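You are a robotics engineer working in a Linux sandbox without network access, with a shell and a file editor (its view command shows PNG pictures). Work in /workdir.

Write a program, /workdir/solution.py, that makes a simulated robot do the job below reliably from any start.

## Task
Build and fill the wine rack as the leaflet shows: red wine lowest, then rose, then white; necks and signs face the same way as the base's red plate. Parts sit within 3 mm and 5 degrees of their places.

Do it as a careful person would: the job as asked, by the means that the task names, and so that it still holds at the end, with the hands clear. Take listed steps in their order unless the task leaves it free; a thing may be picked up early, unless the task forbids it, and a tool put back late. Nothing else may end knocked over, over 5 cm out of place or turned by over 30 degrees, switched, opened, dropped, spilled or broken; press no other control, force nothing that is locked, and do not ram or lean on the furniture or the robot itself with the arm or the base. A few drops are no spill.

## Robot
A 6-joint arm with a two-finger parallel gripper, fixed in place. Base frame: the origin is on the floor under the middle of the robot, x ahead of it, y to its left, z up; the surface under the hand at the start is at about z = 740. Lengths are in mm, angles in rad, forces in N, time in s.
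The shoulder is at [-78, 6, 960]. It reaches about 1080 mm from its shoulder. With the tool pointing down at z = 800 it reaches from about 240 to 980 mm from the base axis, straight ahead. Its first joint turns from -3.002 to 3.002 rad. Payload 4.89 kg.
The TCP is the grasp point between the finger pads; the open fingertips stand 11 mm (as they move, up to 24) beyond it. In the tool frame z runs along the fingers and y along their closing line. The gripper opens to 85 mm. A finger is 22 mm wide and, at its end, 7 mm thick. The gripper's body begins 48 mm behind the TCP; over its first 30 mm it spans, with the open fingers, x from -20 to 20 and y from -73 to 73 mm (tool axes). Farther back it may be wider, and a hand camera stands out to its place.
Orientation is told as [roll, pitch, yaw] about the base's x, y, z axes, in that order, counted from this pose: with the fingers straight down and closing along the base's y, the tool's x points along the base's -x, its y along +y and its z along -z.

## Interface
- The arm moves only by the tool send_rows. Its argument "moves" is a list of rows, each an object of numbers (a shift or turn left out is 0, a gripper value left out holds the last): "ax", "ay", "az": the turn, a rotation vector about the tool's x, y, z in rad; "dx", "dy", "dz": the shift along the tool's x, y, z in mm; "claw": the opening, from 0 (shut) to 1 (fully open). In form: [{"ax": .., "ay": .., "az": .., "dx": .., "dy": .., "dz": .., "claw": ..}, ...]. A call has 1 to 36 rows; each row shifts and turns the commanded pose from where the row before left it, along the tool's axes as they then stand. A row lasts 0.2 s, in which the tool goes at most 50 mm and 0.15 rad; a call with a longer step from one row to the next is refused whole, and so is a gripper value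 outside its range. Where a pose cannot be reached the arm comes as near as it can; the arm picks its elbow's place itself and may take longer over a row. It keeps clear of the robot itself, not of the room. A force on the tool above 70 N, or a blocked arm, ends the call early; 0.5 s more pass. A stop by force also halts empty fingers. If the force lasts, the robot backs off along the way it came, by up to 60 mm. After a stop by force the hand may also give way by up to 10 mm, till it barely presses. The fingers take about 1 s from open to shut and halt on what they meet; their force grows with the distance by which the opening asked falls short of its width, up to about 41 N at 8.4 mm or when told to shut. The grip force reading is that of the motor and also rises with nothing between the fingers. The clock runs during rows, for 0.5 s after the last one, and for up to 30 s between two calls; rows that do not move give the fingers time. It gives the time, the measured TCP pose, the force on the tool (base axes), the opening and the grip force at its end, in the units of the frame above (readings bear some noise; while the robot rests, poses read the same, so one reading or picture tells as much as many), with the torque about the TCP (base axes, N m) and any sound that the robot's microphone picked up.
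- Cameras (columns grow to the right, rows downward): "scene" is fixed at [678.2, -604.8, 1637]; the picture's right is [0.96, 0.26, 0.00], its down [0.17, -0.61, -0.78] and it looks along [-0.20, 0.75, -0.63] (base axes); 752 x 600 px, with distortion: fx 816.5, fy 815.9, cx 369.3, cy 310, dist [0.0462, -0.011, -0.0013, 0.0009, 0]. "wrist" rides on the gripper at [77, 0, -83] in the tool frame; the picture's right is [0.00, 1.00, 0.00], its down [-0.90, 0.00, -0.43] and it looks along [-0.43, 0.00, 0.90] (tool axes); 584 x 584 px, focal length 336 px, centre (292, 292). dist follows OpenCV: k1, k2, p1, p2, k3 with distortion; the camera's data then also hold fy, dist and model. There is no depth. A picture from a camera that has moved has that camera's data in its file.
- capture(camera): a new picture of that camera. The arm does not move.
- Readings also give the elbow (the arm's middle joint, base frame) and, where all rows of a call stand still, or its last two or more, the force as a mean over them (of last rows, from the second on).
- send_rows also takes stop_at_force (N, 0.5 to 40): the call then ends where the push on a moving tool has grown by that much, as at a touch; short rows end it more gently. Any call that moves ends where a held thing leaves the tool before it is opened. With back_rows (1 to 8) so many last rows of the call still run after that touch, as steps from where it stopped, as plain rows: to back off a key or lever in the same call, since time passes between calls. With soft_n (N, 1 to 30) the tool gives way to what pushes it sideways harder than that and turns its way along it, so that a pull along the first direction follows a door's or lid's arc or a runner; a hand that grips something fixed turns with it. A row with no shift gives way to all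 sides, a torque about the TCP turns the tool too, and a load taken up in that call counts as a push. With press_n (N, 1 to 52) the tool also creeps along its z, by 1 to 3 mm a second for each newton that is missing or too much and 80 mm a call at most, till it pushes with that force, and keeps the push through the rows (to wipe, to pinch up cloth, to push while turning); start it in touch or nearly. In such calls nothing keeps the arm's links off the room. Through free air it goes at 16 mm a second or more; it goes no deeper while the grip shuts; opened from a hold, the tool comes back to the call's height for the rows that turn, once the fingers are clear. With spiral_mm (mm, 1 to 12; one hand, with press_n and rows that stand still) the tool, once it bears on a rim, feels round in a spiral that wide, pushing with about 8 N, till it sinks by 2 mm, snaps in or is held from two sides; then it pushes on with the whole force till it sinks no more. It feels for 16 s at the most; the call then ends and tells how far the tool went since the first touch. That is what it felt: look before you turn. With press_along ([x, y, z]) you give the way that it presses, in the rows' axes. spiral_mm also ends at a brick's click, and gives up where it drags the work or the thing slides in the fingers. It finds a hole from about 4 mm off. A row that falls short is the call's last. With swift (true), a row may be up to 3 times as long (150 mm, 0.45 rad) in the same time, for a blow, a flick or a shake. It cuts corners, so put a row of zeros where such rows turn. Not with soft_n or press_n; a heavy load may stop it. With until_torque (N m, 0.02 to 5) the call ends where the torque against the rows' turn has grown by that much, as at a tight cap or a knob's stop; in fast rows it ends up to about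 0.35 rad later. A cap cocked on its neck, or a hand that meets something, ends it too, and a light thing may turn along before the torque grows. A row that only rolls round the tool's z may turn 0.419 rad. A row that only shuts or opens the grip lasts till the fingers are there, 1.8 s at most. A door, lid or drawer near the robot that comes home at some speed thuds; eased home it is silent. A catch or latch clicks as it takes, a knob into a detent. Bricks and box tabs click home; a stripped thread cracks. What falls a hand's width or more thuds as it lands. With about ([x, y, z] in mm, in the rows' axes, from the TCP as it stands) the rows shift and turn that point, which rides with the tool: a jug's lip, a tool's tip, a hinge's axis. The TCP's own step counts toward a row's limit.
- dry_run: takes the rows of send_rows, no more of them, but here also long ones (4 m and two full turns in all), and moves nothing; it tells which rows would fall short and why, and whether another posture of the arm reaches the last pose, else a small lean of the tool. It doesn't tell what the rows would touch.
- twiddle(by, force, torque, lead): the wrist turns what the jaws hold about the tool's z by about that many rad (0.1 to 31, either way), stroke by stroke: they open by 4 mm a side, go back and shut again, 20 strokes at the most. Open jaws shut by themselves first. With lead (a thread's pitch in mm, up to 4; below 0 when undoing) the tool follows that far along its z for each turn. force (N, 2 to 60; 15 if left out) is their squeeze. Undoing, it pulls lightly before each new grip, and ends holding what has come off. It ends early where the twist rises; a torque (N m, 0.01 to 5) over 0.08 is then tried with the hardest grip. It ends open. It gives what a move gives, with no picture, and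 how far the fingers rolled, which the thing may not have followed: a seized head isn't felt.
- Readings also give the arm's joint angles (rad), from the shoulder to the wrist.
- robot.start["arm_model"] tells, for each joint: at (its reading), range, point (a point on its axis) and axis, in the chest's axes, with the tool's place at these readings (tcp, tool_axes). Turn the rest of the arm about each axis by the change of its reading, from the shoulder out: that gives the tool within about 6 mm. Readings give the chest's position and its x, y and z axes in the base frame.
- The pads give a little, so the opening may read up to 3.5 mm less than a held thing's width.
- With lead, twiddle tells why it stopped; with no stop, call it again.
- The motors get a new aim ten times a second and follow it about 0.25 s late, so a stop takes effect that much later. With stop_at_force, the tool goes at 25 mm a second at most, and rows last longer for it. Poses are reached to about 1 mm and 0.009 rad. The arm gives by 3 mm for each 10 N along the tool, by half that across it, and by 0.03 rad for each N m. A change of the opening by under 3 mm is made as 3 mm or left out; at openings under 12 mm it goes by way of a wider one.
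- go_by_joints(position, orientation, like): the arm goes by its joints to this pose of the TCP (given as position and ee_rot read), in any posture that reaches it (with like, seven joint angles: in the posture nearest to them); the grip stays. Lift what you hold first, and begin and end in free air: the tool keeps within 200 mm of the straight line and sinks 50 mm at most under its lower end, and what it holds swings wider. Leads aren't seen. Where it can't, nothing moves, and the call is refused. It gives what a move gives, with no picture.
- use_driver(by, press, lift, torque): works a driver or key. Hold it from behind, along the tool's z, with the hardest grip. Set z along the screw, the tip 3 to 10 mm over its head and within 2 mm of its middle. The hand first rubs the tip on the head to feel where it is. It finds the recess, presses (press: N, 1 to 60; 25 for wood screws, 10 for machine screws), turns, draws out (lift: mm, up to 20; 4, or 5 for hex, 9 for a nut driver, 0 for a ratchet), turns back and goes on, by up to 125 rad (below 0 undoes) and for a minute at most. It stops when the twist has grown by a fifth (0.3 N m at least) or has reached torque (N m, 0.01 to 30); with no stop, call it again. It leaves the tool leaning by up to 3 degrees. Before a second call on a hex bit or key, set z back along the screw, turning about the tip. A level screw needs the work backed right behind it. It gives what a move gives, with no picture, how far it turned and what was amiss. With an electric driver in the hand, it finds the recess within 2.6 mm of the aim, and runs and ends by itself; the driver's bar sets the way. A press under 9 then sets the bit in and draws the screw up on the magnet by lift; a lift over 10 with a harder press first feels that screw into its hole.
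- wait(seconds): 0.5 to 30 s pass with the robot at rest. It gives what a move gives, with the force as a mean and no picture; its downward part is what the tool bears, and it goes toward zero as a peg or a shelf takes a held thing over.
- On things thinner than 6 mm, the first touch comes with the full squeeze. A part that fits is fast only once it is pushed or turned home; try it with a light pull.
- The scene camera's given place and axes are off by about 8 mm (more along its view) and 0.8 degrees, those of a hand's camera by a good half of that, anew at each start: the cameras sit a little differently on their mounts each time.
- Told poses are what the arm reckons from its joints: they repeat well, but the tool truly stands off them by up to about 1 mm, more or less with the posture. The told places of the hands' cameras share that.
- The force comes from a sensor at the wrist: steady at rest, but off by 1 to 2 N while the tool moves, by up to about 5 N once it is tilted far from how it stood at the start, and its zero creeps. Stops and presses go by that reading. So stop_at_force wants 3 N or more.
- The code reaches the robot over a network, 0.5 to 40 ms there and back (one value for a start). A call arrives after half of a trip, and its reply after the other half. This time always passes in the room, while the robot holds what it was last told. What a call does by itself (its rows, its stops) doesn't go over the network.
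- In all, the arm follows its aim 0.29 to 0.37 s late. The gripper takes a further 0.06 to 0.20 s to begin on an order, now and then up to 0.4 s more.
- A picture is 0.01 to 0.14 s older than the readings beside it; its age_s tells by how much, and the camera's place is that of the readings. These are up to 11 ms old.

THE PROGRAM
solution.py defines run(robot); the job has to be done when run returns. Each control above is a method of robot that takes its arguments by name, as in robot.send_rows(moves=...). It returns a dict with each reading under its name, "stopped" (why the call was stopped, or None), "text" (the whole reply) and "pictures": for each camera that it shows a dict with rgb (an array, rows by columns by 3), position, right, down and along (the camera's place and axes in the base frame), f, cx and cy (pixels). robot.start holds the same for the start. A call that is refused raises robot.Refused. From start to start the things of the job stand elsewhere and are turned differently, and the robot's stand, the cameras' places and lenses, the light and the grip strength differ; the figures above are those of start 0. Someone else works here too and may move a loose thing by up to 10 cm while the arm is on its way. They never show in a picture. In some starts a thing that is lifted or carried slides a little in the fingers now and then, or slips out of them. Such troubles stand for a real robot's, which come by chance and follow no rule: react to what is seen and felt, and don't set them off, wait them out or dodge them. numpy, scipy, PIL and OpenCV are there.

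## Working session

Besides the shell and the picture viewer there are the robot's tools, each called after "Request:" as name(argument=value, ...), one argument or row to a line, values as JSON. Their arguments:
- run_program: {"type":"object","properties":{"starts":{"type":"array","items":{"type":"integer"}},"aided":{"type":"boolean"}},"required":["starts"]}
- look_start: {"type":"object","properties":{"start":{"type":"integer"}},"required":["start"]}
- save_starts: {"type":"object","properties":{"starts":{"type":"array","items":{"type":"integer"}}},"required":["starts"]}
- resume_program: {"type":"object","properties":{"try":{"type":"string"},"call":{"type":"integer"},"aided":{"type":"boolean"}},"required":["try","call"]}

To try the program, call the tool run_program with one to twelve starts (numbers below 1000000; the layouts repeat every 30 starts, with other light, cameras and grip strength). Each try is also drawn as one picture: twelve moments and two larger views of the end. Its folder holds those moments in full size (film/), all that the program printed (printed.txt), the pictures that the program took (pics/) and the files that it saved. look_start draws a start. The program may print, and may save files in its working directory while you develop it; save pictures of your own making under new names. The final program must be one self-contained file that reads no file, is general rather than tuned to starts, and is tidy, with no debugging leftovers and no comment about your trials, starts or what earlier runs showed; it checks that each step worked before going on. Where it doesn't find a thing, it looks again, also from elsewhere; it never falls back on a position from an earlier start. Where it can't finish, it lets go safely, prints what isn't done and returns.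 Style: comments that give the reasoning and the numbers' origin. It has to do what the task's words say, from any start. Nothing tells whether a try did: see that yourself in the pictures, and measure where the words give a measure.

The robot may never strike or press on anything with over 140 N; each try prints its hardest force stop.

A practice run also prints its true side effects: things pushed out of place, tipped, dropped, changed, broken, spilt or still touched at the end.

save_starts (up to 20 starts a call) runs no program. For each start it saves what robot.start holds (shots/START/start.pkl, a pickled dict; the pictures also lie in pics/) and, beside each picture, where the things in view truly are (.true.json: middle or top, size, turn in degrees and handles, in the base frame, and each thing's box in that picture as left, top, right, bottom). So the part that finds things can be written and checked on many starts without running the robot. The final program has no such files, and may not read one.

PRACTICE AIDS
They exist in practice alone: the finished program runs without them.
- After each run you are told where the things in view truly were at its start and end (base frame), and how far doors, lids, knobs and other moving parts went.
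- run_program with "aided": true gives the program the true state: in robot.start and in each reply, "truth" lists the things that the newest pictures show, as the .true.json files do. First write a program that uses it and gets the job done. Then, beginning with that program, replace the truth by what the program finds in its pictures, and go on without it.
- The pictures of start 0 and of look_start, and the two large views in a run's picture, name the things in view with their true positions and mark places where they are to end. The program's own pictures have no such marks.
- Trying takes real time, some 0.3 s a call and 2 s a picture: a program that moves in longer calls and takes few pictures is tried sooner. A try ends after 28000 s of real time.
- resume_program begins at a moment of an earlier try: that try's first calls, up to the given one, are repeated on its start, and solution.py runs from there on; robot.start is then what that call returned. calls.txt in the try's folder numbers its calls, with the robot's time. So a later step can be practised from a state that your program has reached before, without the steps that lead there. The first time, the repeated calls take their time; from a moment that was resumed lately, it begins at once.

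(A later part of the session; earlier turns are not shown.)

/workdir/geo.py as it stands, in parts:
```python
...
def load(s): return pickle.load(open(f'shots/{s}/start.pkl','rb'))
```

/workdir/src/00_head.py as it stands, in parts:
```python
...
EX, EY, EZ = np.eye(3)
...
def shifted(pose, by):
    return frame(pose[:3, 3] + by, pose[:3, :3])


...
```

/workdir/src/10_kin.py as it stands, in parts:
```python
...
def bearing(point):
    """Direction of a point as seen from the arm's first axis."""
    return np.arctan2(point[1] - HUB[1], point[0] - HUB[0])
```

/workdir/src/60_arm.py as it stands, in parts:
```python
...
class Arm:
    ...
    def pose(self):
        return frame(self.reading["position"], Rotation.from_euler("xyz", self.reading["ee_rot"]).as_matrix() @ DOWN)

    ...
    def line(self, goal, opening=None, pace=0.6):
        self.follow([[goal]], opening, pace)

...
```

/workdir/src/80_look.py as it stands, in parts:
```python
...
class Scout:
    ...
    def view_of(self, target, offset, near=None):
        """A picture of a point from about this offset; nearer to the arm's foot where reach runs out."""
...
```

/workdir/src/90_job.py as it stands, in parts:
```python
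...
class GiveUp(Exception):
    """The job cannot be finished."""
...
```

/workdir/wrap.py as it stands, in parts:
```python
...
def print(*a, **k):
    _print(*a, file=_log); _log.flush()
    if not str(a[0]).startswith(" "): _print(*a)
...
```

View /workdir/v/a.png

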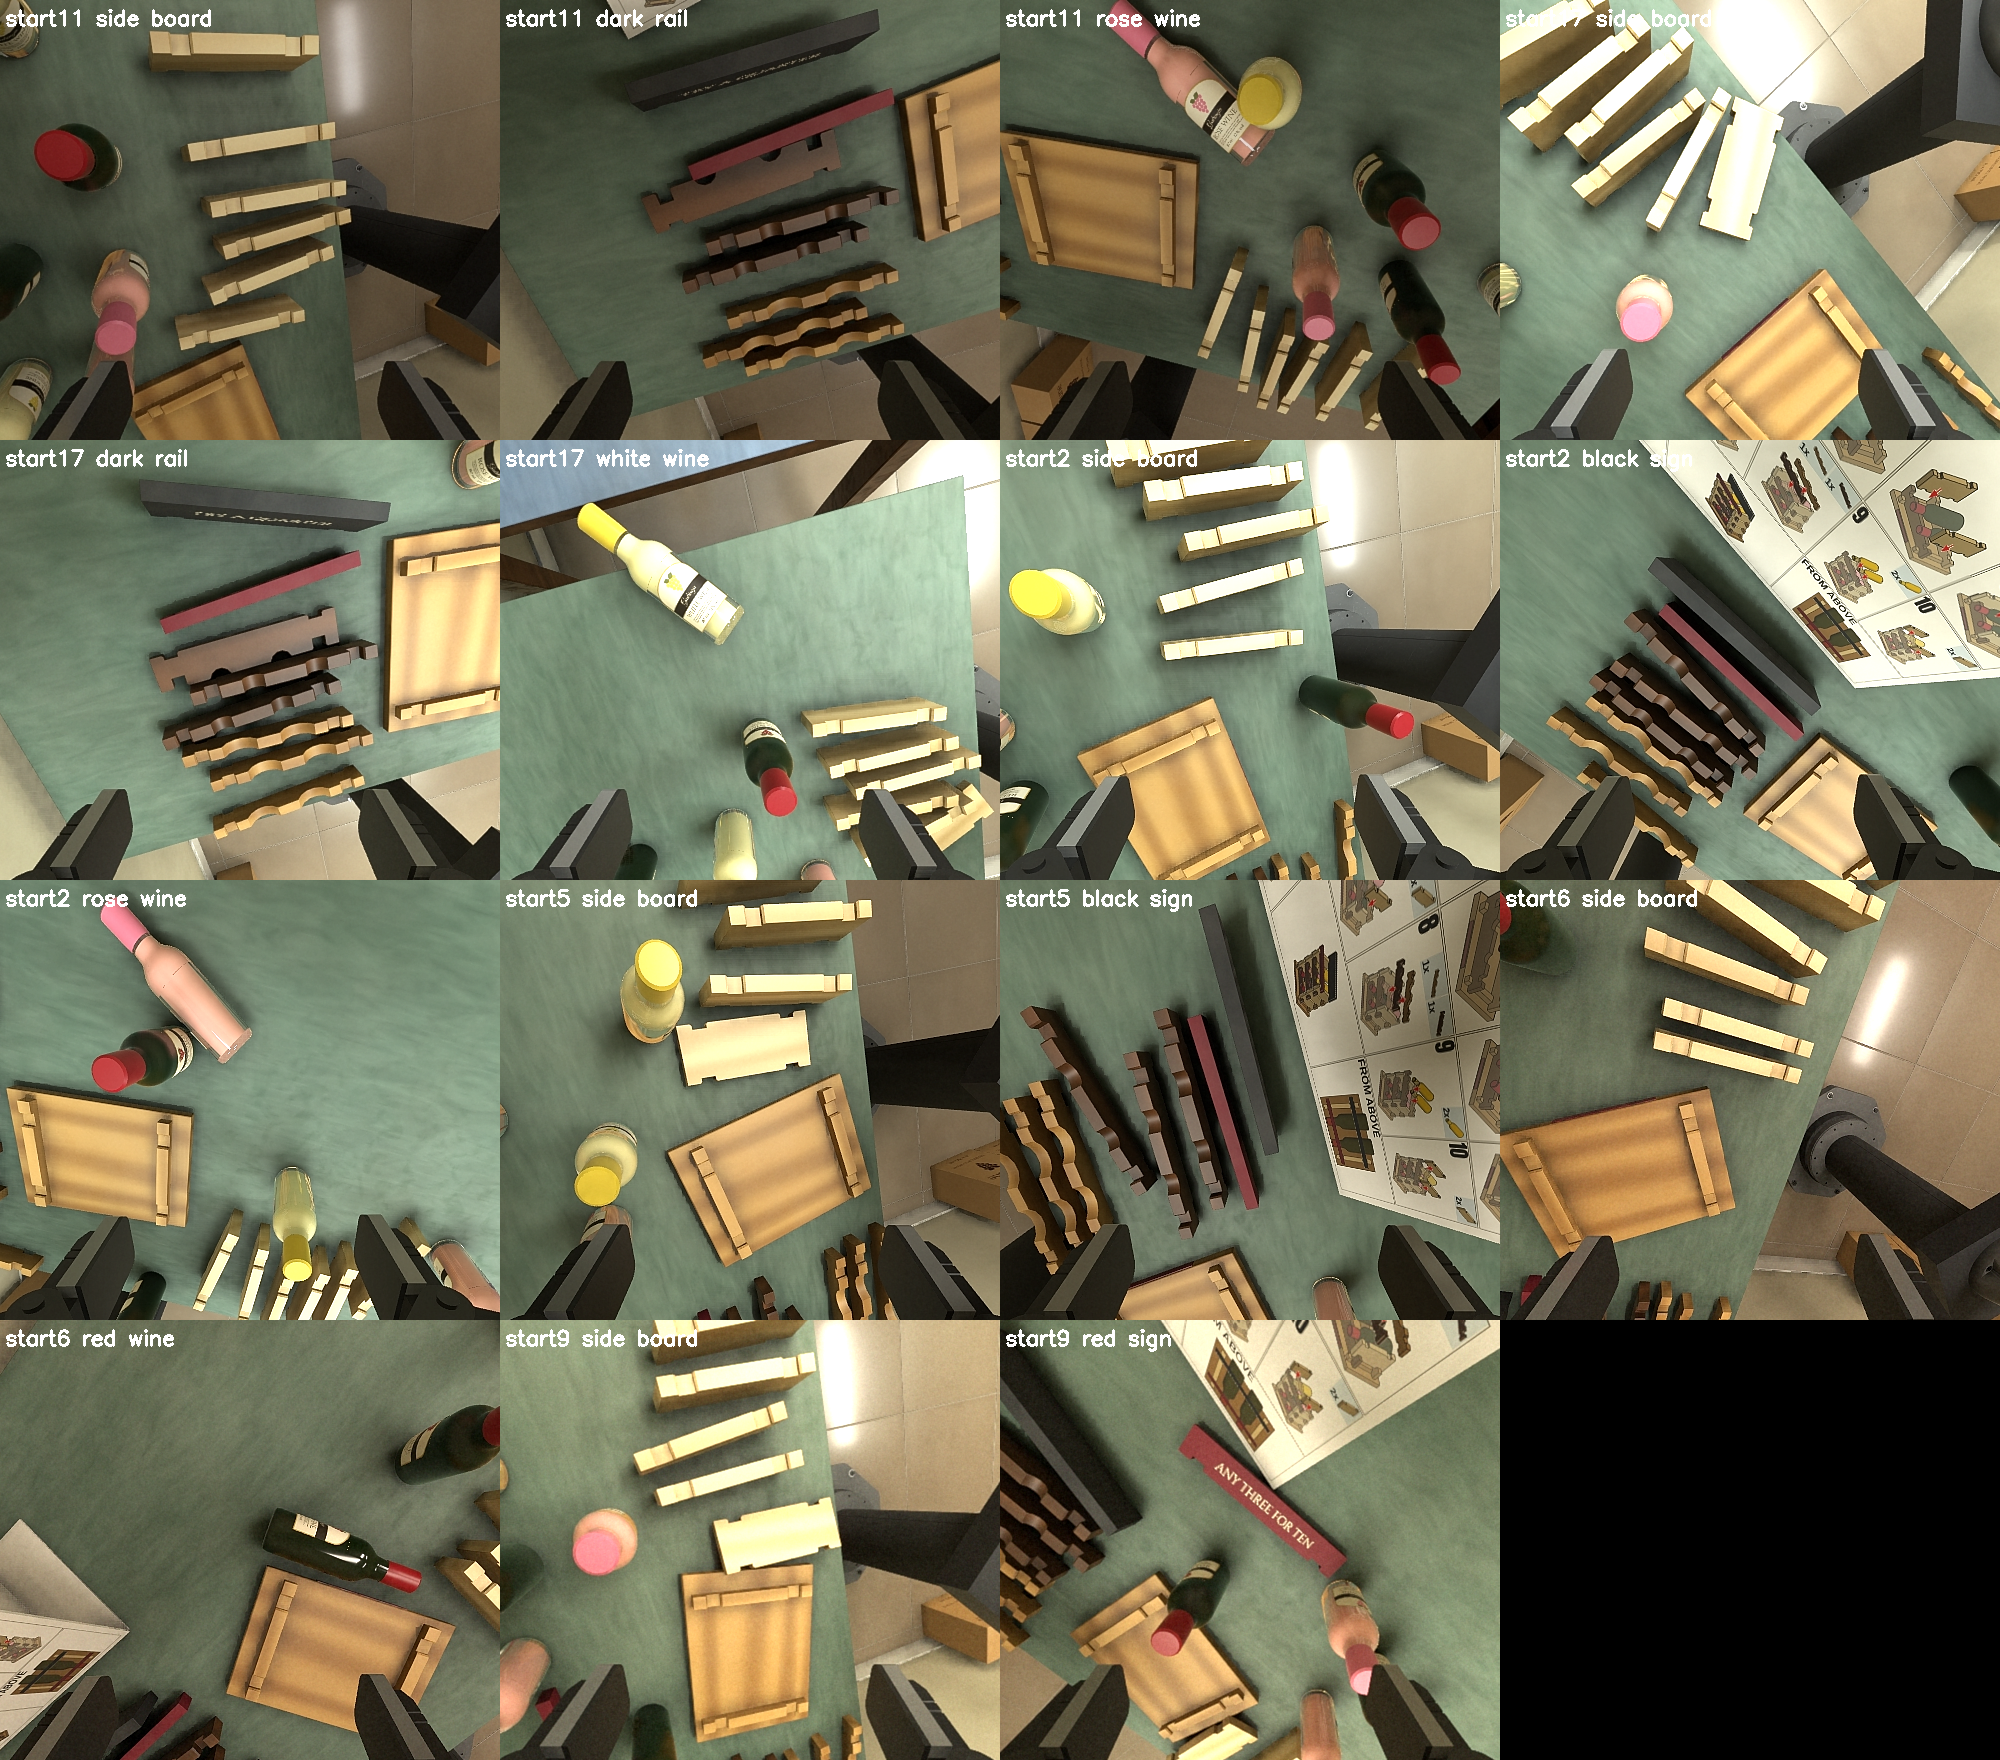

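```bash
cd /workdir && cat > x3.py <<'E'
def _first(self):
    place=self.arm.pose[:3,3]; kind=self.load[0].kind; self.load=None; self.arm.robot.wait(seconds=2)
    self.arm.line(shifted(self.arm.pose,EZ*60),85); n0=self.arm.robot.n
    centre,views=np.r_[place[:2],770],[]
    for angle in bearing(centre)+np.arange(5)*0.4*np.pi:
        views+=self.view_of(centre,np.array([130*np.cos(angle),130*np.sin(angle),400]))
    print("drop",kind,0,n0,self.arm.robot.n,place.round())
    raise GiveUp("x")
E
python mkres.py runs/012_start8 77 x3.py
```

```text
(no output)
```

Request:
resume_program(
  try="012_start8",
  call=77,
  aided=true,
)

```text
start 8: the program ran to its end; ended at 187 s after 12 calls; force stops 0; side effects: none; picture: runs/017_start8/film.png
truly, at the start (base frame, mm): rack base middle [345.0, 371.0, 758.0], turned 38.0 degrees; dark neck rail middle [74.0, 660.0, 762.0], turned -42.0 degrees; oak bottle rail middle [-2.0, 543.0, 758.0], turned -43.0 degrees; red wine quarter bottle middle [571.0, 476.0, 834.0], turned 171.0 degrees; red wine quarter bottle middle [639.0, -13.0, 834.0], turned -152.0 degrees; pale side board middle [458.0, 286.0, 773.0], turned 43.0 degrees; pale side board middle [432.0, 211.0, 773.0], turned 45.0 degrees; dark neck rail middle [142.0, 658.0, 762.0], turned -45.0 degrees; oak bottle rail middle [28.0, 564.0, 758.0], turned -45.0 degrees; rose wine quarter bottle middle [772.0, 482.0, 834.0], turned 82.0 degrees; rose wine quarter bottle middle [412.0, 583.0, 834.0], turned -101.0 degrees; pale side board middle [444.0, 164.0, 773.0], turned 39.0 degrees; pale side board middle [521.0, 165.0, 773.0], turned 42.0 degrees; dark neck rail middle [168.0, 700.0, 762.0], turned 137.0 degrees; oak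 bottle rail middle [127.0, 535.0, 758.0], turned 138.0 degrees; white wine quarter bottle middle [717.0, 165.0, 834.0], turned 118.0 degrees
truly, at the end (base frame, mm): rack base middle [345.0, 371.0, 758.0], turned 38.0 degrees; dark neck rail middle [55.0, 640.0, 748.0], turned -43.0 degrees; oak bottle rail middle [-2.0, 543.0, 758.0], turned -43.0 degrees; red wine quarter bottle middle [571.0, 476.0, 834.0], turned 171.0 degrees; red wine quarter bottle middle [639.0, -13.0, 834.0], turned -152.0 degrees; pale side board middle [458.0, 286.0, 773.0], turned 43.0 degrees; pale side board middle [432.0, 211.0, 773.0], turned 45.0 degrees; dark neck rail middle [122.0, 637.0, 748.0], turned -43.0 degrees; oak bottle rail middle [28.0, 564.0, 758.0], turned -45.0 degrees; rose wine quarter bottle middle [412.0, 583.0, 834.0], turned -101.0 degrees; pale side board middle [444.0, 164.0, 773.0], turned 39.0 degrees; pale side board middle [521.0, 165.0, 773.0], turned 42.0 degrees; dark neck rail middle [140.0, 678.0, 756.0], turned 137.0 degrees; oak bottle rail middle [311.0, 414.0, 782.0], turned 38.0 degrees; white wine quarter bottle middle [717.0, 165.0, 834.0], turned 118.0 degrees; white wine quarter bottle middle [643.0, 319.0, 834.0], turned -4.0 degrees
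drop dark rail 0 79 89 [166. 700. 908.]
Not done: x
real s 12 cpu 1
```

```bash
cd /workdir && ls && wc -l src/*.py && cat mk.sh && cat src/00_head.py src/10_kin.py src/20_parts.py
```

```text
S.pkl
c1.py
c2.py
c3.py
c4.py
c5.py
c6.py
c7.py
c8.py
c9.py
cal.pkl
cases.py
d1.py
d2.py
d3.py
d4.py
d5.py
dev.py
e1.py
e2.py
e3.py
e4.py
e5.py
exp_head.py
fake.py
geo.py
kin.py
lay
lg.sh
mk.sh
mkexp.sh
mkres.py
mont.py
old_90_job.txt
pics
rect.py
runs
shots
solution.py
src
start0
t1.py
t10.py
t2.py
t3.py
t4.py
t5.py
t6.py
t7.py
t8.py
t9.py
tr.py
v
wrap.py
x1.py
x2.py
x3.py
   80 src/00_head.py
   62 src/10_kin.py
  185 src/20_parts.py
  153 src/30_view.py
  164 src/40_fit.py
  270 src/50_find.py
  100 src/60_arm.py
  134 src/70_space.py
  202 src/80_look.py
  359 src/85_plan.py
  166 src/90_job.py
 1875 total
cd /workdir; cat src/*.py wrap.py $1 > solution.py; python -m pyflakes solution.py 2>/dev/null; python -c "import ast;ast.parse(open('solution.py').read())"
"""Build the wine rack of the leaflet and fill it.

Each of the three levels takes an oak rail (back), a dark rail (front, over the
red plate), two bottles (necks to the front) and two side boards; the two signs
go on top. The notches leave 0.6 mm of play and have 2 mm chamfers, so every
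part is measured with the hand camera by fitting its edges: on the table, in
the fingers, and once more in the rack. Lengths are in mm, angles in rad.
"""
import collections
import functools
import itertools

import cv2
import numpy as np
from scipy.optimize import least_squares
from scipy.spatial.transform import Rotation

# ---------------------------------------------------------------- geometry

EX, EY, EZ = np.eye(3)


def turn(vector):
    return cv2.Rodrigues(np.asarray(vector, float))[0]


def turn_of(matrix):
    return Rotation.from_matrix(matrix).as_rotvec()


def frame(place=(0, 0, 0), axes=np.eye(3)):
    """A pose as a 4 x 4 matrix."""
    pose = np.eye(4)
    pose[:3, :3], pose[:3, 3] = axes, place
    return pose


def level_frame(x, y, z, yaw):
    return frame((x, y, z), turn(EZ * yaw))


def inverse(pose):
    return frame(-pose[:3, :3].T @ pose[:3, 3], pose[:3, :3].T)


def apply(pose, points):
    return np.asarray(points, float) @ pose[:3, :3].T + pose[:3, 3]


def shifted(pose, by):
    return frame(pose[:3, 3] + by, pose[:3, :3])


def blend(a, b, share):
    """The pose that lies this share of the way from a to b."""
    twist = turn_of(a[:3, :3].T @ b[:3, :3])
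    return frame(a[:3, 3] + share * (b[:3, 3] - a[:3, 3]), a[:3, :3] @ turn(share * twist))


def gap(a, b):
    """Distance and angle between two poses."""
    return norm(b[:3, 3] - a[:3, 3]), norm(turn_of(a[:3, :3].T @ b[:3, :3]))


def yaw_of(pose):
    return np.arctan2(pose[1, 0], pose[0, 0])


def wrap(angle, period=2 * np.pi):
    return (angle + period / 2) % period - period / 2


def norm(v):
    return np.sqrt(np.einsum("...i,...i", v, v))


def unit(v):
    return v / np.maximum(norm(v), 1e-9)[..., None]


# ---------------------------------------------------------------- the arm's kinematics

DOWN = np.diag([-1.0, 1.0, -1.0])  # the tool's axes at ee_rot = 0
# Link sizes as robot.start["arm_model"] gives them: the first joint's axis at
# shoulder height, upper arm, forearm, the wrist's two offsets, wrist to TCP.
HUB = np.array([60.0, 0.0, 960.0])
UPPER_ARM, FOREARM, WRIST_ASIDE, WRIST_AHEAD, HAND_LENGTH = 425.0, 392.0, 134.0, 100.0, 242.0
# The joints' ranges, less a margin; the elbow keeps off full stretch and the
# fifth joint off zero, where the arm would swing wildly for a small step.
JOINT_LOW = np.array([-2.9, -1.6, 0.22, -1.1, 0.35, -3.02])
JOINT_HIGH = np.array([2.9, 1.9, 2.7, 4.6, 2.8, 3.02])


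def arm_points(q):
    """The tool's pose, and elbow, forearm's end and both wrist centres."""
    out = np.array([np.cos(q[0]), np.sin(q[0]), 0.0])
    aside = np.array([-out[1], out[0], 0.0])
    elbow = HUB + UPPER_ARM * (np.sin(q[1]) * out + np.cos(q[1]) * EZ)
    end = elbow + FOREARM * (np.sin(q[1] + q[2]) * out + np.cos(q[1] + q[2]) * EZ)
    pitch = q[1] + q[2] - q[3]
    first = end + WRIST_ASIDE * aside
    second = first + WRIST_AHEAD * (np.cos(pitch) * out - np.sin(pitch) * EZ)
    axes = (turn(EZ * q[0]) @ turn(EY * pitch) @ turn(EX * (np.pi / 2 - q[4]))
            @ turn(-EZ * q[5]) @ DOWN)
    return frame(second + HAND_LENGTH * axes[:, 2], axes), elbow, end, first, second


def joints_for(pose):
    """The joint angles for a tool pose in the start's posture, or None."""
    axes = pose[:3, :3]
    wrist = pose[:3, 3] - HAND_LENGTH * axes[:, 2] - HUB
    radius = np.hypot(wrist[0], wrist[1])
    if radius < WRIST_ASIDE + 80:  # nearer, the hand would meet the arm's foot
        return None
    q0 = np.arctan2(wrist[1], wrist[0]) - np.arcsin(WRIST_ASIDE / radius)
    out = np.array([np.cos(q0), np.sin(q0), 0.0])
    ahead = unit(np.cross(axes[:, 2], [-out[1], out[0], 0.0]))
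    pitch = np.arctan2(-ahead[2], ahead @ out)
    end = wrist - WRIST_AHEAD * ahead
    a, b = end @ out, end[2]
    bend = (a * a + b * b - UPPER_ARM ** 2 - FOREARM ** 2) / (2 * UPPER_ARM * FOREARM)
    if abs(bend) > 1:
        return None
    q2 = np.arccos(bend)
    q1 = np.arctan2(a, b) - np.arctan2(FOREARM * np.sin(q2), UPPER_ARM + FOREARM * bend)
    q3 = wrap(q1 + q2 - pitch - 1.8) + 1.8
    rest = (turn(EZ * q0) @ turn(EY * pitch)).T @ axes @ DOWN
    q = np.array([q0, q1, q2, q3, np.pi / 2 - np.arctan2(-rest[1, 2], rest[2, 2]),
                  np.arctan2(rest[0, 1], rest[0, 0])])
    return q if np.all((q > JOINT_LOW) & (q < JOINT_HIGH)) else None


def strain(q):
    """A cost for joints near the ends of their ranges, where a small correction may be out of reach."""
    return np.maximum(1 - np.minimum(q - JOINT_LOW, JOINT_HIGH - q) / 0.22, 0).sum() * 3


def bearing(point):
    """Direction of a point as seen from the arm's first axis."""
    return np.arctan2(point[1] - HUB[1], point[0] - HUB[0])


# ---------------------------------------------------------------- the parts

# Sizes were measured in rectified side views. A part's origin is the middle of
# its underside; x runs along it, y through its thickness and z up.
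THICK = 16.0
NOTCH_HALF, NOTCH_DEEP, CHAMFER = 8.6, 6.0, 2.0
BOARD_X, RAIL_Y, CRADLE_X = 92.0, 55.0, 40.0  # where boards, rails and bottles lie in the rack
BOTTLE_R, CAP_R, BOTTLE_LENGTH, CAP_FROM = 26.0, 14.0, 188.0, 146.4
BOTTLE_SIDE = np.array([(0, 22), (1.2, 24.6), (5, BOTTLE_R), (105, BOTTLE_R), (114, 24.8), (120, 22.3), (131, 14.6),
                        (137, 13.6), (CAP_FROM - 0.1, 13), (CAP_FROM, 13.7), (153, CAP_R), (186.5, CAP_R),
                        (187.5, 12.4)])  # height and radius


def notch(x, mouth, floor):
    """Outline of a chamfered notch, from left to right."""
    lead = mouth + np.sign(floor - mouth) * CHAMFER
    half = [(NOTCH_HALF + CHAMFER, mouth), (NOTCH_HALF + 1e-3, lead), (NOTCH_HALF, floor)]
    return [(x - d, z) for d, z in half] + [(x + d, z) for d, z in half[::-1]]


def cradle(radius, floor, mouth):
    """Outline of a round cradle, from left to right."""
    angles = np.linspace(-1, 1, 7) * np.arccos(1 - (mouth - floor) / radius)
    return list(zip(CRADLE_X + radius * np.sin(angles), floor + radius * (1 - np.cos(angles))))


def mirrored(half):
    return np.array([(-x, z) for x, z in half[::-1]] + half, float)


class Prism:
    """A slab cut to an upper and a lower outline (each given for x > 0)."""

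    def __init__(self, upper, lower, thick=THICK, pose=np.eye(4)):
        self.upper, self.lower, self.pose = mirrored(upper), mirrored(lower), pose
        self.low = np.array([self.lower[0, 0], -thick / 2, self.lower[:, 1].min()])
        self.high = np.array([self.lower[-1, 0], thick / 2, self.upper[:, 1].max()])
        ring = np.vstack([self.lower, self.upper[::-1]])
        ring = np.c_[ring[:, 0], np.zeros(len(ring)), ring[:, 1]]
        after = np.roll(ring, -1, 0)
        outward = unit(np.cross(EY, after - ring))
        edges = []  # each as two ends and the normals of its two faces
        for a, b, face, before in zip(ring, after, outward, np.roll(outward, 1, 0)):
            side = EY * thick / 2
            edges += [(a + side, b + side, face, EY), (a - side, b - side, face, -EY)]
            if face @ before < 0.8:  # a flatter crease does not show
                edges.append((a - side, a + side, face, before))
        self.edges = np.array(edges) @ pose[:3, :3].T
        self.edges[:, :2] += pose[:3, 3]

    def hides(self, eye, points, grown):
        """Which of the points lie behind this slab (all in the part's axes)."""
        into = inverse(self.pose)
        eye, way = apply(into, eye), apply(into, points) - apply(into, eye)
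        way[np.abs(way) < 1e-9] = 1e-9
        cuts = np.array([(self.low - grown - eye) / way, (self.high + grown - eye) / way])
        enter, leave = np.maximum(cuts.min(0).max(1), 0), np.minimum(cuts.max(0).min(1), 1)
        hidden = enter < leave
        steps = enter[hidden, None] + (leave - enter)[hidden, None] * np.linspace(0, 1, 16)
        x = eye[0] + steps * way[hidden, :1]
        z = eye[2] + steps * way[hidden, 2:]
        under = np.minimum(np.interp(x - grown, *self.upper.T), np.interp(x + grown, *self.upper.T))
        over = np.maximum(np.interp(x - grown, *self.lower.T), np.interp(x + grown, *self.lower.T))
        hidden[hidden] = ((z < under + grown) & (z > over - grown)).any(1)
        return hidden


def bar(half, height, notch_x, top):
    return [Prism(top + [(half, height)], notch(notch_x, 0, NOTCH_DEEP) + [(half, 0)])]


PLATE = 18.0  # the base's plate, without its two cleats
LEAN = np.radians(30.8)
PRISMS = {
    "oak rail": bar(118, 36, BOARD_X, cradle(27.0, 22, 36) + notch(BOARD_X, 36, 30)),
    "dark rail": bar(118, 44, BOARD_X, cradle(14.6, 34, 44) + notch(BOARD_X, 44, 30)),
    "side board": bar(81, 66, RAIL_Y, notch(RAIL_Y, 66, 60)),
    "red sign": bar(118, 34, BOARD_X, []),
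    "black sign": bar(118, 72, BOARD_X, []),
    "base": [Prism([(125, PLATE)], [(125, 0)], 180)] + [
        Prism(notch(RAIL_Y, 36, 30) + [(81, 36)], [(81, PLATE)], pose=level_frame(x, 0, 0, np.pi / 2))
        for x in (-BOARD_X, BOARD_X)],
    # The leaflet's face leans back from its lower edge, which is 6 mm over the table; it faces its -y.
    "leaflet": [Prism([(212, 300)], [(212, 0)], 0.1, frame(6 * EZ, turn(-EX * LEAN)))],
}
WINES = ("red wine", "rose wine", "white wine")


class Thing:
    """A part of the job, with the pose in which it was last seen."""

    def __init__(self, kind, pose):
        self.kind, self.pose = kind, pose
        self.is_bottle = kind in WINES
        self.faced = True  # whether the model's front is known to be the thing's
        if self.is_bottle:
            self.low = np.array([-BOTTLE_R, -BOTTLE_R, 0])
            self.high = np.array([BOTTLE_R, BOTTLE_R, BOTTLE_LENGTH])
        elif kind == "leaflet":  # with the foot behind it
            self.low, self.high = np.array([-212.0, 0, 0]), np.array([212.0, 210, 265])
        else:
            self.low, self.high = PRISMS[kind][0].low, PRISMS[kind][0].high.copy()
            self.high[2] = PRISMS[kind][-1].high[2]

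    @property
    def middle(self):
        return apply(self.pose, (self.low + self.high) / 2)

    @property
    def upright(self):
        return self.pose[2, 2] > 0.7

    def corners(self):
        return apply(self.pose, list(itertools.product(*zip(self.low, self.high))))

    def distance(self, points):
        """How far the points are outside of it (notches and cradles count as filled); below zero inside."""
        p = apply(inverse(self.pose), points)
        if self.is_bottle:
            beyond = [np.stack([norm(p[..., :2]) - np.interp(p[..., 2], *BOTTLE_SIDE.T),
                                np.abs(p[..., 2] - BOTTLE_LENGTH / 2) - BOTTLE_LENGTH / 2], -1)]
        elif self.kind == "leaflet":
            beyond = [np.maximum(self.low - p, p - self.high)]
            beyond[0][..., 1] = np.maximum(p[..., 1] - self.high[1], p @ [0, -np.cos(LEAN), np.sin(LEAN)] - 3)
        else:
            local = [(prism, apply(inverse(prism.pose), p)) for prism in PRISMS[self.kind]]
            beyond = [np.maximum(prism.low - q, q - prism.high) for prism, q in local]
        return np.min([norm(np.maximum(out, 0)) + np.minimum(out.max(-1), 0) for out in beyond], 0)

    def hides(self, eye, points, grown):
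        """Which points the thing, grown by so much, hides from the eye."""
        way = unit(points - eye)
        along = way @ (self.middle - eye)
        near = norm(self.middle - eye - way * along[:, None]) < norm(self.high - self.low) / 2 + 5
        hidden = np.zeros(len(points), bool)
        if not near.any():
            return hidden
        if self.is_bottle:
            reach = np.minimum(along[near, None] + np.linspace(-100, 100, 41), norm(points[near] - eye)[:, None])
            hidden[near] = (self.distance(eye + way[near, None] * reach[..., None]) < grown).any(1)
        else:
            into = inverse(self.pose)
            for prism in PRISMS[self.kind]:
                hidden[near] |= prism.hides(apply(into, eye), apply(into, points[near]), grown)
        return hidden

    def outline(self, eye, pitch):
        """Points on the edges that face the eye, `pitch` rad apart, and their directions."""
        eye = apply(inverse(self.pose), eye)
        if self.is_bottle:
            ends = bottle_edges(eye)
        else:
            edges = np.vstack([prism.edges for prism in PRISMS[self.kind]])
            facing = np.einsum("ijk,ik->ij", edges[:, 2:], eye - edges[:, 0]) > 0
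            ends = edges[facing.any(1), :2]
        span = ends[:, 1] - ends[:, 0]
        length = np.cumsum(norm(unit(ends[:, 1] - eye) - unit(ends[:, 0] - eye)) / pitch)
        count = np.diff(np.round(length), prepend=0).astype(int)
        edge = np.repeat(np.arange(len(ends)), count)
        share = (np.arange(len(edge)) - (np.cumsum(count) - count)[edge] + 0.5) / count[edge]
        points = ends[edge, 0] + span[edge] * share[:, None]
        return apply(self.pose, points), unit(span[edge]) @ self.pose[:3, :3].T


def bottle_edges(eye):
    """The bottle's contour and the cap's lower rim, as short lines in the bottle's axes.

    Each cone of the profile turns away from the eye at some angle round the
    axis; the contour runs along it there, and along the rims from cone to cone.
    """
    toward, far = np.arctan2(eye[1], eye[0]), max(np.hypot(eye[0], eye[1]), 1e-3)
    z, radius = BOTTLE_SIDE.T
    cosine = (radius[:-1] + np.diff(radius) / np.diff(z) * (eye[2] - z[:-1])) / far
    angle = np.arccos(np.clip(np.r_[eye[2] - z[0], cosine * 1e-6, z[-1] - eye[2]] * 1e6, -1, 1))
    lines = [((k, angle[k + 1]), (k + 1, angle[k + 1])) for k in np.flatnonzero(np.abs(cosine) < 1)]
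    for k in range(len(z)):
        if z[k] == CAP_FROM or not 125 < z[k] < 150:  # the neck is hollow, so its rims make no contour
            first, last = (0, np.pi) if z[k] == CAP_FROM else angle[k:k + 2]
            arc = np.linspace(first, last, int(abs(last - first) / 0.3) + 2)
            lines += [((k, a), (k, b)) for a, b in zip(arc, arc[1:])]
    lines = np.array(lines)
    index, angle = np.tile(lines[..., 0].astype(int), (2, 1)), toward + np.vstack([lines[..., 1], -lines[..., 1]])
    return np.dstack([radius[index] * np.cos(angle), radius[index] * np.sin(angle), z[index]])
```

```bash
cd /workdir && cat src/30_view.py src/40_fit.py
```

```text
# ---------------------------------------------------------------- the hand and its camera

# The camera's pose in the tool frame, as the pictures' data give it.
MOUNT = frame((77.95, -0.7, -82.77), np.array([(0, 1, 0), (-0.9027, 0, -0.4303), (-0.4303, 0, 0.9027)]).T)
MOUNT[:3, :3] = turn(turn_of(MOUNT[:3, :3]))
MOUNT_SPREAD = np.array([4.0] * 3 + [0.007] * 3)  # the task: a good half of 8 mm and 0.8 degrees
MAX_OPENING = 85.0


def fingertip(opening):
    """How far the tips stand beyond the TCP: they swing on links 57.5 mm long."""
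    return np.sqrt(57.5 ** 2 - (opening / 2 - 5.5) ** 2) - 33.0


def hand_boxes(opening):
    """The gripper as boxes (low and high corner in the tool frame), from side views of it."""
    tip, w = fingertip(opening), opening / 2
    finger = [((-11, w, tip - 20), (11, w + 8, tip)),  # the pad
              ((-11, w, tip - 38), (11, w + 12, tip - 20)),
              ((-14, w + 1, tip - 50), (14, w + 22, tip - 38)),  # the knuckle
              ((-14, w + 14, tip - 62), (14, w + 33, tip - 43))]
    for share in np.linspace(0, 1, 5):  # the inner and the outer link, each as a chain of boxes
        y, z = (1 - share) * (w + 8) + share * 14, (1 - share) * (tip - 46) - share * 66
        finger.append(((-20, y - 7, z - 7), (20, y + 7, z + 6)))
        y, z = (1 - share) * (w + 25) + share * (w / 2 + 44), (1 - share) * (tip - 55) - share * 88
        finger.append(((-14, y - 9, z - 7), (14, y + 8, z + 7)))
    other = [((a[0], -b[1], a[2]), (b[0], -a[1], b[2])) for a, b in finger]
    body = [((-20, -24, -60), (20, 24, -48)), ((-20, -42, -100), (20, 42, -60)),  # the palm
            ((-58, -17, -130), (-28, 17, -80))]  # a box opposite the camera
    return np.array(finger + other + body, float)


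class View:
    """A picture of the hand camera, with what is needed to measure in it."""

    def __init__(self, picture, opening, lens):
        self.lens = lens
        self.rgb = np.ascontiguousarray(picture["rgb"], np.uint8)
        self.smooth = cv2.GaussianBlur(self.rgb.astype(np.float32), (0, 0), 0.8)
        self.f, self.centre = picture["f"], np.array([picture["cx"], picture["cy"]]) - 0.5
        axes = np.array([picture["right"], picture["down"], picture["along"]]).T
        self.told = frame(picture["position"], turn(turn_of(axes)))
        self.tool = self.told @ inverse(MOUNT)
        self.sway = np.eye(4)  # this one posture's share of the arm's error
        self.opening = opening
        self.mask_hand()

    @property
    def pose(self):
        return self.told @ self.lens.offset @ self.sway

    @property
    def eye(self):
        return self.pose[:3, 3]

    def mask_hand(self):
        """Marks the pixels that the gripper leaves free."""
        self.free = np.pad(np.ones(np.subtract(self.smooth.shape[:2], 4), np.uint8), 2)
        pad = self.lens.doubt
        for low, high in hand_boxes(self.opening):
            self.mask(apply(self.tool, list(itertools.product(*zip(low - pad, high + pad)))))

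    def mask(self, points):
        """Takes the convex body with these corners out of the free pixels."""
        local = apply(inverse(self.pose), points)
        pixels = local[:, :2] / np.maximum(local[:, 2:], 5) * self.f + self.centre
        cv2.fillConvexPoly(self.free, cv2.convexHull(pixels.round().astype(np.int32)), 0)

    def pixels(self, points):
        local = apply(inverse(self.pose), points)
        ahead = local[..., 2:] > 10
        return np.where(ahead, local[..., :2] / np.maximum(local[..., 2:], 10) * self.f + self.centre, -1e4)

    def rays(self, pixels):
        flat = (np.asarray(pixels, float) - self.centre) / self.f
        return np.concatenate([flat, np.ones(flat.shape[:-1] + (1,))], -1) @ self.pose[:3, :3].T

    def on_plane(self, pixels, z):
        rays = self.rays(pixels)
        return self.eye + rays * ((z - self.eye[2]) / np.minimum(rays[..., 2], -1e-3))[..., None]

    def sample(self, image, pixels):
        """The image's values at these pixels; 0 outside of it."""
        if not pixels.size:
            return np.zeros(pixels.shape[:-1] + image.shape[2:], image.dtype)
        grid = pixels.reshape(len(pixels), -1, 2).astype(np.float32)
        return cv2.remap(image, grid, None, cv2.INTER_LINEAR).reshape(pixels.shape[:-1] + image.shape[2:])

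    def sees(self, points, blockers=(), grown=1.5):
        """Which points lie in the picture, behind neither the hand nor these things."""
        seen = self.sample(self.free, self.pixels(points)) > 0
        for thing in blockers:
            if seen.any():
                seen[seen] = ~thing.hides(self.eye, points[seen], grown)
        return seen


class Lens:
    """What is known about how the camera truly sits on its mount."""

    def __init__(self):
        self.offset = np.eye(4)
        self.doubt = 9.0  # mm by which the hand may show beside its expected place


def twist_frame(twist):
    return frame(twist[:3], turn(twist[3:]))


def calibrate_by_features(lens, views):
    """First estimate of the mount: rays to the same feature must meet.

    The pictures are taken with the hand turned to different sides, which sets
    the mount's error apart from the features' unknown places.
    """
    sift = cv2.SIFT_create(contrastThreshold=0.015)
    found = [sift.detectAndCompute(cv2.cvtColor(v.rgb, cv2.COLOR_RGB2GRAY), v.free)
             for v in views]
    pairs = []
    for i, j in itertools.combinations(range(len(views)), 2):
        if norm(views[i].eye - views[j].eye) > 400 or min(len(found[i][0]), len(found[j][0])) < 2:
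            continue
        for best, second in cv2.BFMatcher().knnMatch(found[i][1], found[j][1], k=2):
            if best.distance < 0.75 * second.distance:
                pairs.append((i, j, *found[i][0][best.queryIdx].pt, *found[j][0][best.trainIdx].pt))
    if len(pairs) < 30:
        return
    pairs = np.array(pairs)
    told = np.array([v.told for v in views])
    sights = [(told[pairs[:, k].astype(int)],
               unit(np.c_[(pairs[:, 2 + 2 * k:4 + 2 * k] - views[0].centre) / views[0].f, np.ones(len(pairs))]))
              for k in (0, 1)]

    def misses(twist):
        """By how many pixels each pair of rays misses, and how far away they pass."""
        (a, u), (b, v) = [((p @ twist_frame(twist))[:, :3, 3],
                           np.einsum("nij,nj->ni", (p @ twist_frame(twist))[:, :3, :3], ray)) for p, ray in sights]
        across = np.cross(u, v)
        depth = np.sum(np.cross(b - a, v) * across, 1) / np.maximum(norm(across) ** 2, 1e-9)
        return np.sum((b - a) * unit(across), 1) / np.maximum(depth, 100) * views[0].f, depth

    twist = np.zeros(6)
    for scale in (4.0, 1.5, 0.7):
        miss, depth = misses(twist)
        good = (np.abs(miss) < 5 * scale) & (depth > 200) & (depth < 1600)

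        def costs(t):  # a false match counts little more than a poor one; the task's spread holds the rest
            return np.r_[np.arctan(misses(t)[0][good] / scale), 2 * t / MOUNT_SPREAD]

        twist = least_squares(costs, twist, x_scale=MOUNT_SPREAD).x
    lens.offset = twist_frame(twist)


# ---------------------------------------------------------------- fitting edges

STEP = 0.5  # pixels between the samples across an edge
# How far a pose may be expected to lie off, as a shift and a turn in level axes.
ON_TABLE = np.array([20, 20, 1e-3, 1e-6, 1e-6, 0.2])
IN_PLACE = np.array([3, 3, 3, 0.03, 0.03, 0.03])
SWAY = np.array([0.3] * 3 + [0.001] * 3)  # the told poses' error, from posture to posture


class Trace:
    """The picture's contrast across a thing's expected edges."""

    def __init__(self, view, thing, others, reach):
        self.view, self.thing = view, thing
        points, along = thing.outline(view.eye, 4 / view.f)
        seen = view.sees(points, [t for t in others if t is not thing], 0.5)
        points, along = points[seen], along[seen]
        seen = ~thing.hides(view.eye, points + 1.5 * unit(view.eye - points), -0.3)
        points, along = points[seen], along[seen]
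        self.points, self.along = points, along
        self.pixels = pixels = view.pixels(points)
        tangent = unit(view.pixels(points + along) - pixels)
        self.normal = normal = tangent[:, ::-1] * [1, -1]
        # Pixels across the edge for each mm that its point moves.
        depth = (points - view.eye) @ view.pose[:3, 2]
        slant = np.sum(normal * (pixels - view.centre), 1) / view.f
        self.pull = np.c_[normal, -slant] @ view.pose[:3, :3].T * (view.f / depth)[:, None]
        # Two edges under 3 pixels apart blur into each other.
        apart = pixels[None] - pixels[:, None]
        aside = np.abs(np.einsum("ijk,ik->ij", apart, normal))
        beside = np.abs(np.einsum("ijk,ik->ij", apart, tangent)) < 2.5
        self.clean = ~(beside & (aside > 0.5) & (aside < 2.8) & (np.abs(tangent @ tangent.T) > 0.8)).any(1)
        half = int(reach / STEP) + 1
        self.offsets = np.arange(-half, half + 1) * STEP
        wide = np.arange(-half - 1, half + 2) * STEP
        line = pixels[:, None] + normal[:, None] * wide[:, None]
        colours = sum(view.sample(view.smooth, line + k * tangent[:, None]) for k in (-1.2, 0, 1.2)) / 3
        self.slope = norm(colours[:, 2:] - colours[:, :-2]) * (view.sample(view.free, line[:, 1:-1]) > 0)
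        # Contrast counts relative to the brightness, and levels off, so that dark parts count as well.
        floor = 1.5 + 0.035 * norm(colours[:, 1:-1])
        self.contrast = self.slope ** 2 / (self.slope ** 2 + floor ** 2)

    def lever(self, origin):
        """Pixels across each edge for a shift and a turn about the origin."""
        return np.c_[self.pull, np.cross(self.points - origin, self.pull)]

    def peaks(self, width):
        """Where the edges truly are (pixels off), and how much each one counts."""
        slope = self.slope
        top = (slope[:, 1:-1] >= slope[:, :-2]) & (slope[:, 1:-1] > slope[:, 2:])
        merit = top * np.sqrt(slope[:, 1:-1]) * np.exp(-0.5 * (self.offsets[1:-1] / width) ** 2)
        rows, best = np.arange(len(slope)), merit.argmax(1) + 1
        a, b, c = slope[rows, best - 1], slope[rows, best], slope[rows, best + 1]
        offset = self.offsets[best] + STEP * 0.5 * (a - c) / np.minimum(a - 2 * b + c, -1e-6)
        found = top[rows, best - 1] & (a > 0) & (c > 0)
        return np.where(found, offset, 0), found * self.contrast[rows, best]


def moved(pose, twist, origin):
    """The pose after a turn about the origin and a shift, both in base axes."""
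    axes = turn(twist[3:])
    return frame(origin + twist[:3] + axes @ (pose[:3, 3] - origin), axes @ pose[:3, :3])


def snap(group, views, others, ranges, axes):
    """Moves a rigid group to where its edges have the most contrast.

    `ranges` maps up to three of the six freedoms (in `axes`) to how far each is
    searched. All edges move together, so a neighbouring edge can't lead astray.
    """
    origin = np.mean([t.middle for t in group], 0)
    near = min(norm(v.eye - origin) for v in views)
    span = sum(r * (1 if k < 3 else 120) for k, r in ranges.items())
    traces = [Trace(v, t, others, min(span * v.f / near, 45) + 2) for v in views for t in group]
    traces = [t for t in traces if len(t.points)]
    if not traces:
        return
    pixel = near / views[0].f  # mm
    grids = [np.linspace(-r, r, 2 * int(np.clip(r * (1 if k < 3 else 100) / pixel / 1.2, 1, 12)) + 1)
             for k, r in ranges.items()]
    tries = np.zeros((np.prod([len(g) for g in grids]), 6), np.float32)
    tries[:, list(ranges)] = list(itertools.product(*grids))
    tries = tries @ np.kron(np.eye(2), axes.T).astype(np.float32)
    score = np.zeros(len(tries))
    for trace in traces:
        worth = cv2.GaussianBlur((trace.contrast * trace.slope ** 0.25).astype(np.float32), (7, 1), 1.2)
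        column = trace.lever(origin).astype(np.float32) @ tries.T / STEP + len(trace.offsets) // 2
        column = np.clip(column + 0.5, 0, len(trace.offsets) - 1).astype(np.int32)
        score += np.take_along_axis(worth, column, 1).sum(0)
    for thing in group:
        thing.pose = moved(thing.pose, tries[score.argmax()].astype(float), origin)


def refine(groups, views, others, spread, axes=np.eye(3), lens=None, widths=(2.5, 1.5, 1.0)):
    """Least-squares fit of rigid groups of things to their edges in the views.

    `spread` holds each group to its present pose, along `axes`. With `lens`, the
    camera's mount and each view's own small error are fitted as well.
    """
    count = len(groups) + (1 + len(views) if lens else 0)
    into = np.kron(np.eye(2), axes)
    stiffness = np.zeros((6 * count, 6 * count))
    total = np.zeros((count, 6))
    for k in range(count):
        block = (into @ np.diag(spread ** -2.0) @ into.T if k < len(groups)
                 else np.diag((MOUNT_SPREAD if k == len(groups) else SWAY) ** -2.0))
        stiffness[6 * k:6 * k + 6, 6 * k:6 * k + 6] = block
    if lens:
        total[len(groups)] = np.r_[lens.offset[:3, 3], turn_of(lens.offset[:3, :3])]
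    for width in widths:
        origins = [np.mean([t.middle for t in group], 0) for group in groups]
        terms = []
        for (g, group), (v, view) in itertools.product(enumerate(groups), enumerate(views)):
            for thing in group:
                trace = Trace(view, thing, others, 2 * width + 1)
                if len(trace.points) < 3:
                    continue
                offset, weight = trace.peaks(width)
                lever, blocks = trace.lever(origins[g]), [g]
                if lens:
                    camera = -trace.lever(view.eye) @ np.kron(np.eye(2), view.pose[:3, :3])
                    lever, blocks = np.c_[lever, camera, camera], [g, len(groups), len(groups) + 1 + v]
                index = (6 * np.array(blocks)[:, None] + np.arange(6)).ravel()
                terms.append((index, lever, offset, weight * np.where(trace.clean, 1, 0.05)))
        step = np.zeros(6 * count)
        for scale in np.array([1, 0.5, 0.3, 0.3]) * width:  # outliers lose their weight step by step
            left, right = stiffness.copy(), -stiffness @ total.ravel()
            for index, lever, offset, weight in terms:
                weight = weight / (1 + ((offset - lever @ step[index]) / scale) ** 2) ** 2
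                left[np.ix_(index, index)] += lever.T @ (lever * weight[:, None])
                right[index] += lever.T @ (weight * offset)
            step = np.linalg.solve(left, right)
        step = step.reshape(count, 6)
        total += step
        for group, twist, origin in zip(groups, step, origins):
            for thing in group:
                thing.pose = moved(thing.pose, twist, origin)
        if lens:
            lens.offset = twist_frame(total[len(groups)])
            for view, twist in zip(views, total[len(groups) + 1:]):
                view.sway = twist_frame(twist)


def support(thing, views, others):
    """The share of a thing's edges that show where expected, and how many were checked.

    Lengthwise and crosswise edges count half each: a part that has moved along
    itself still has its long edges in place.
    """
    hits, lengthwise = [], []
    for view in views:
        trace = Trace(view, thing, others, 3)
        if len(trace.points):
            offset, weight = trace.peaks(1.0)
            allowed = np.maximum(0.9, 0.6 * norm(trace.pull))
            hits.append(((np.abs(offset) < allowed) & (weight > 0.3))[trace.clean])
            lengthwise.append((np.abs(trace.along @ thing.pose[:3, 2 if thing.is_bottle else 0]) > 0.5)[trace.clean])
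    if not hits:
        return 0.0, 0
    hits, lengthwise = np.concatenate(hits), np.concatenate(lengthwise)
    shares = [hits[pick].mean() for pick in (lengthwise, ~lengthwise) if pick.sum() >= 3]
    return (float(np.mean(shares)) if shares else 0.0), len(hits)
```

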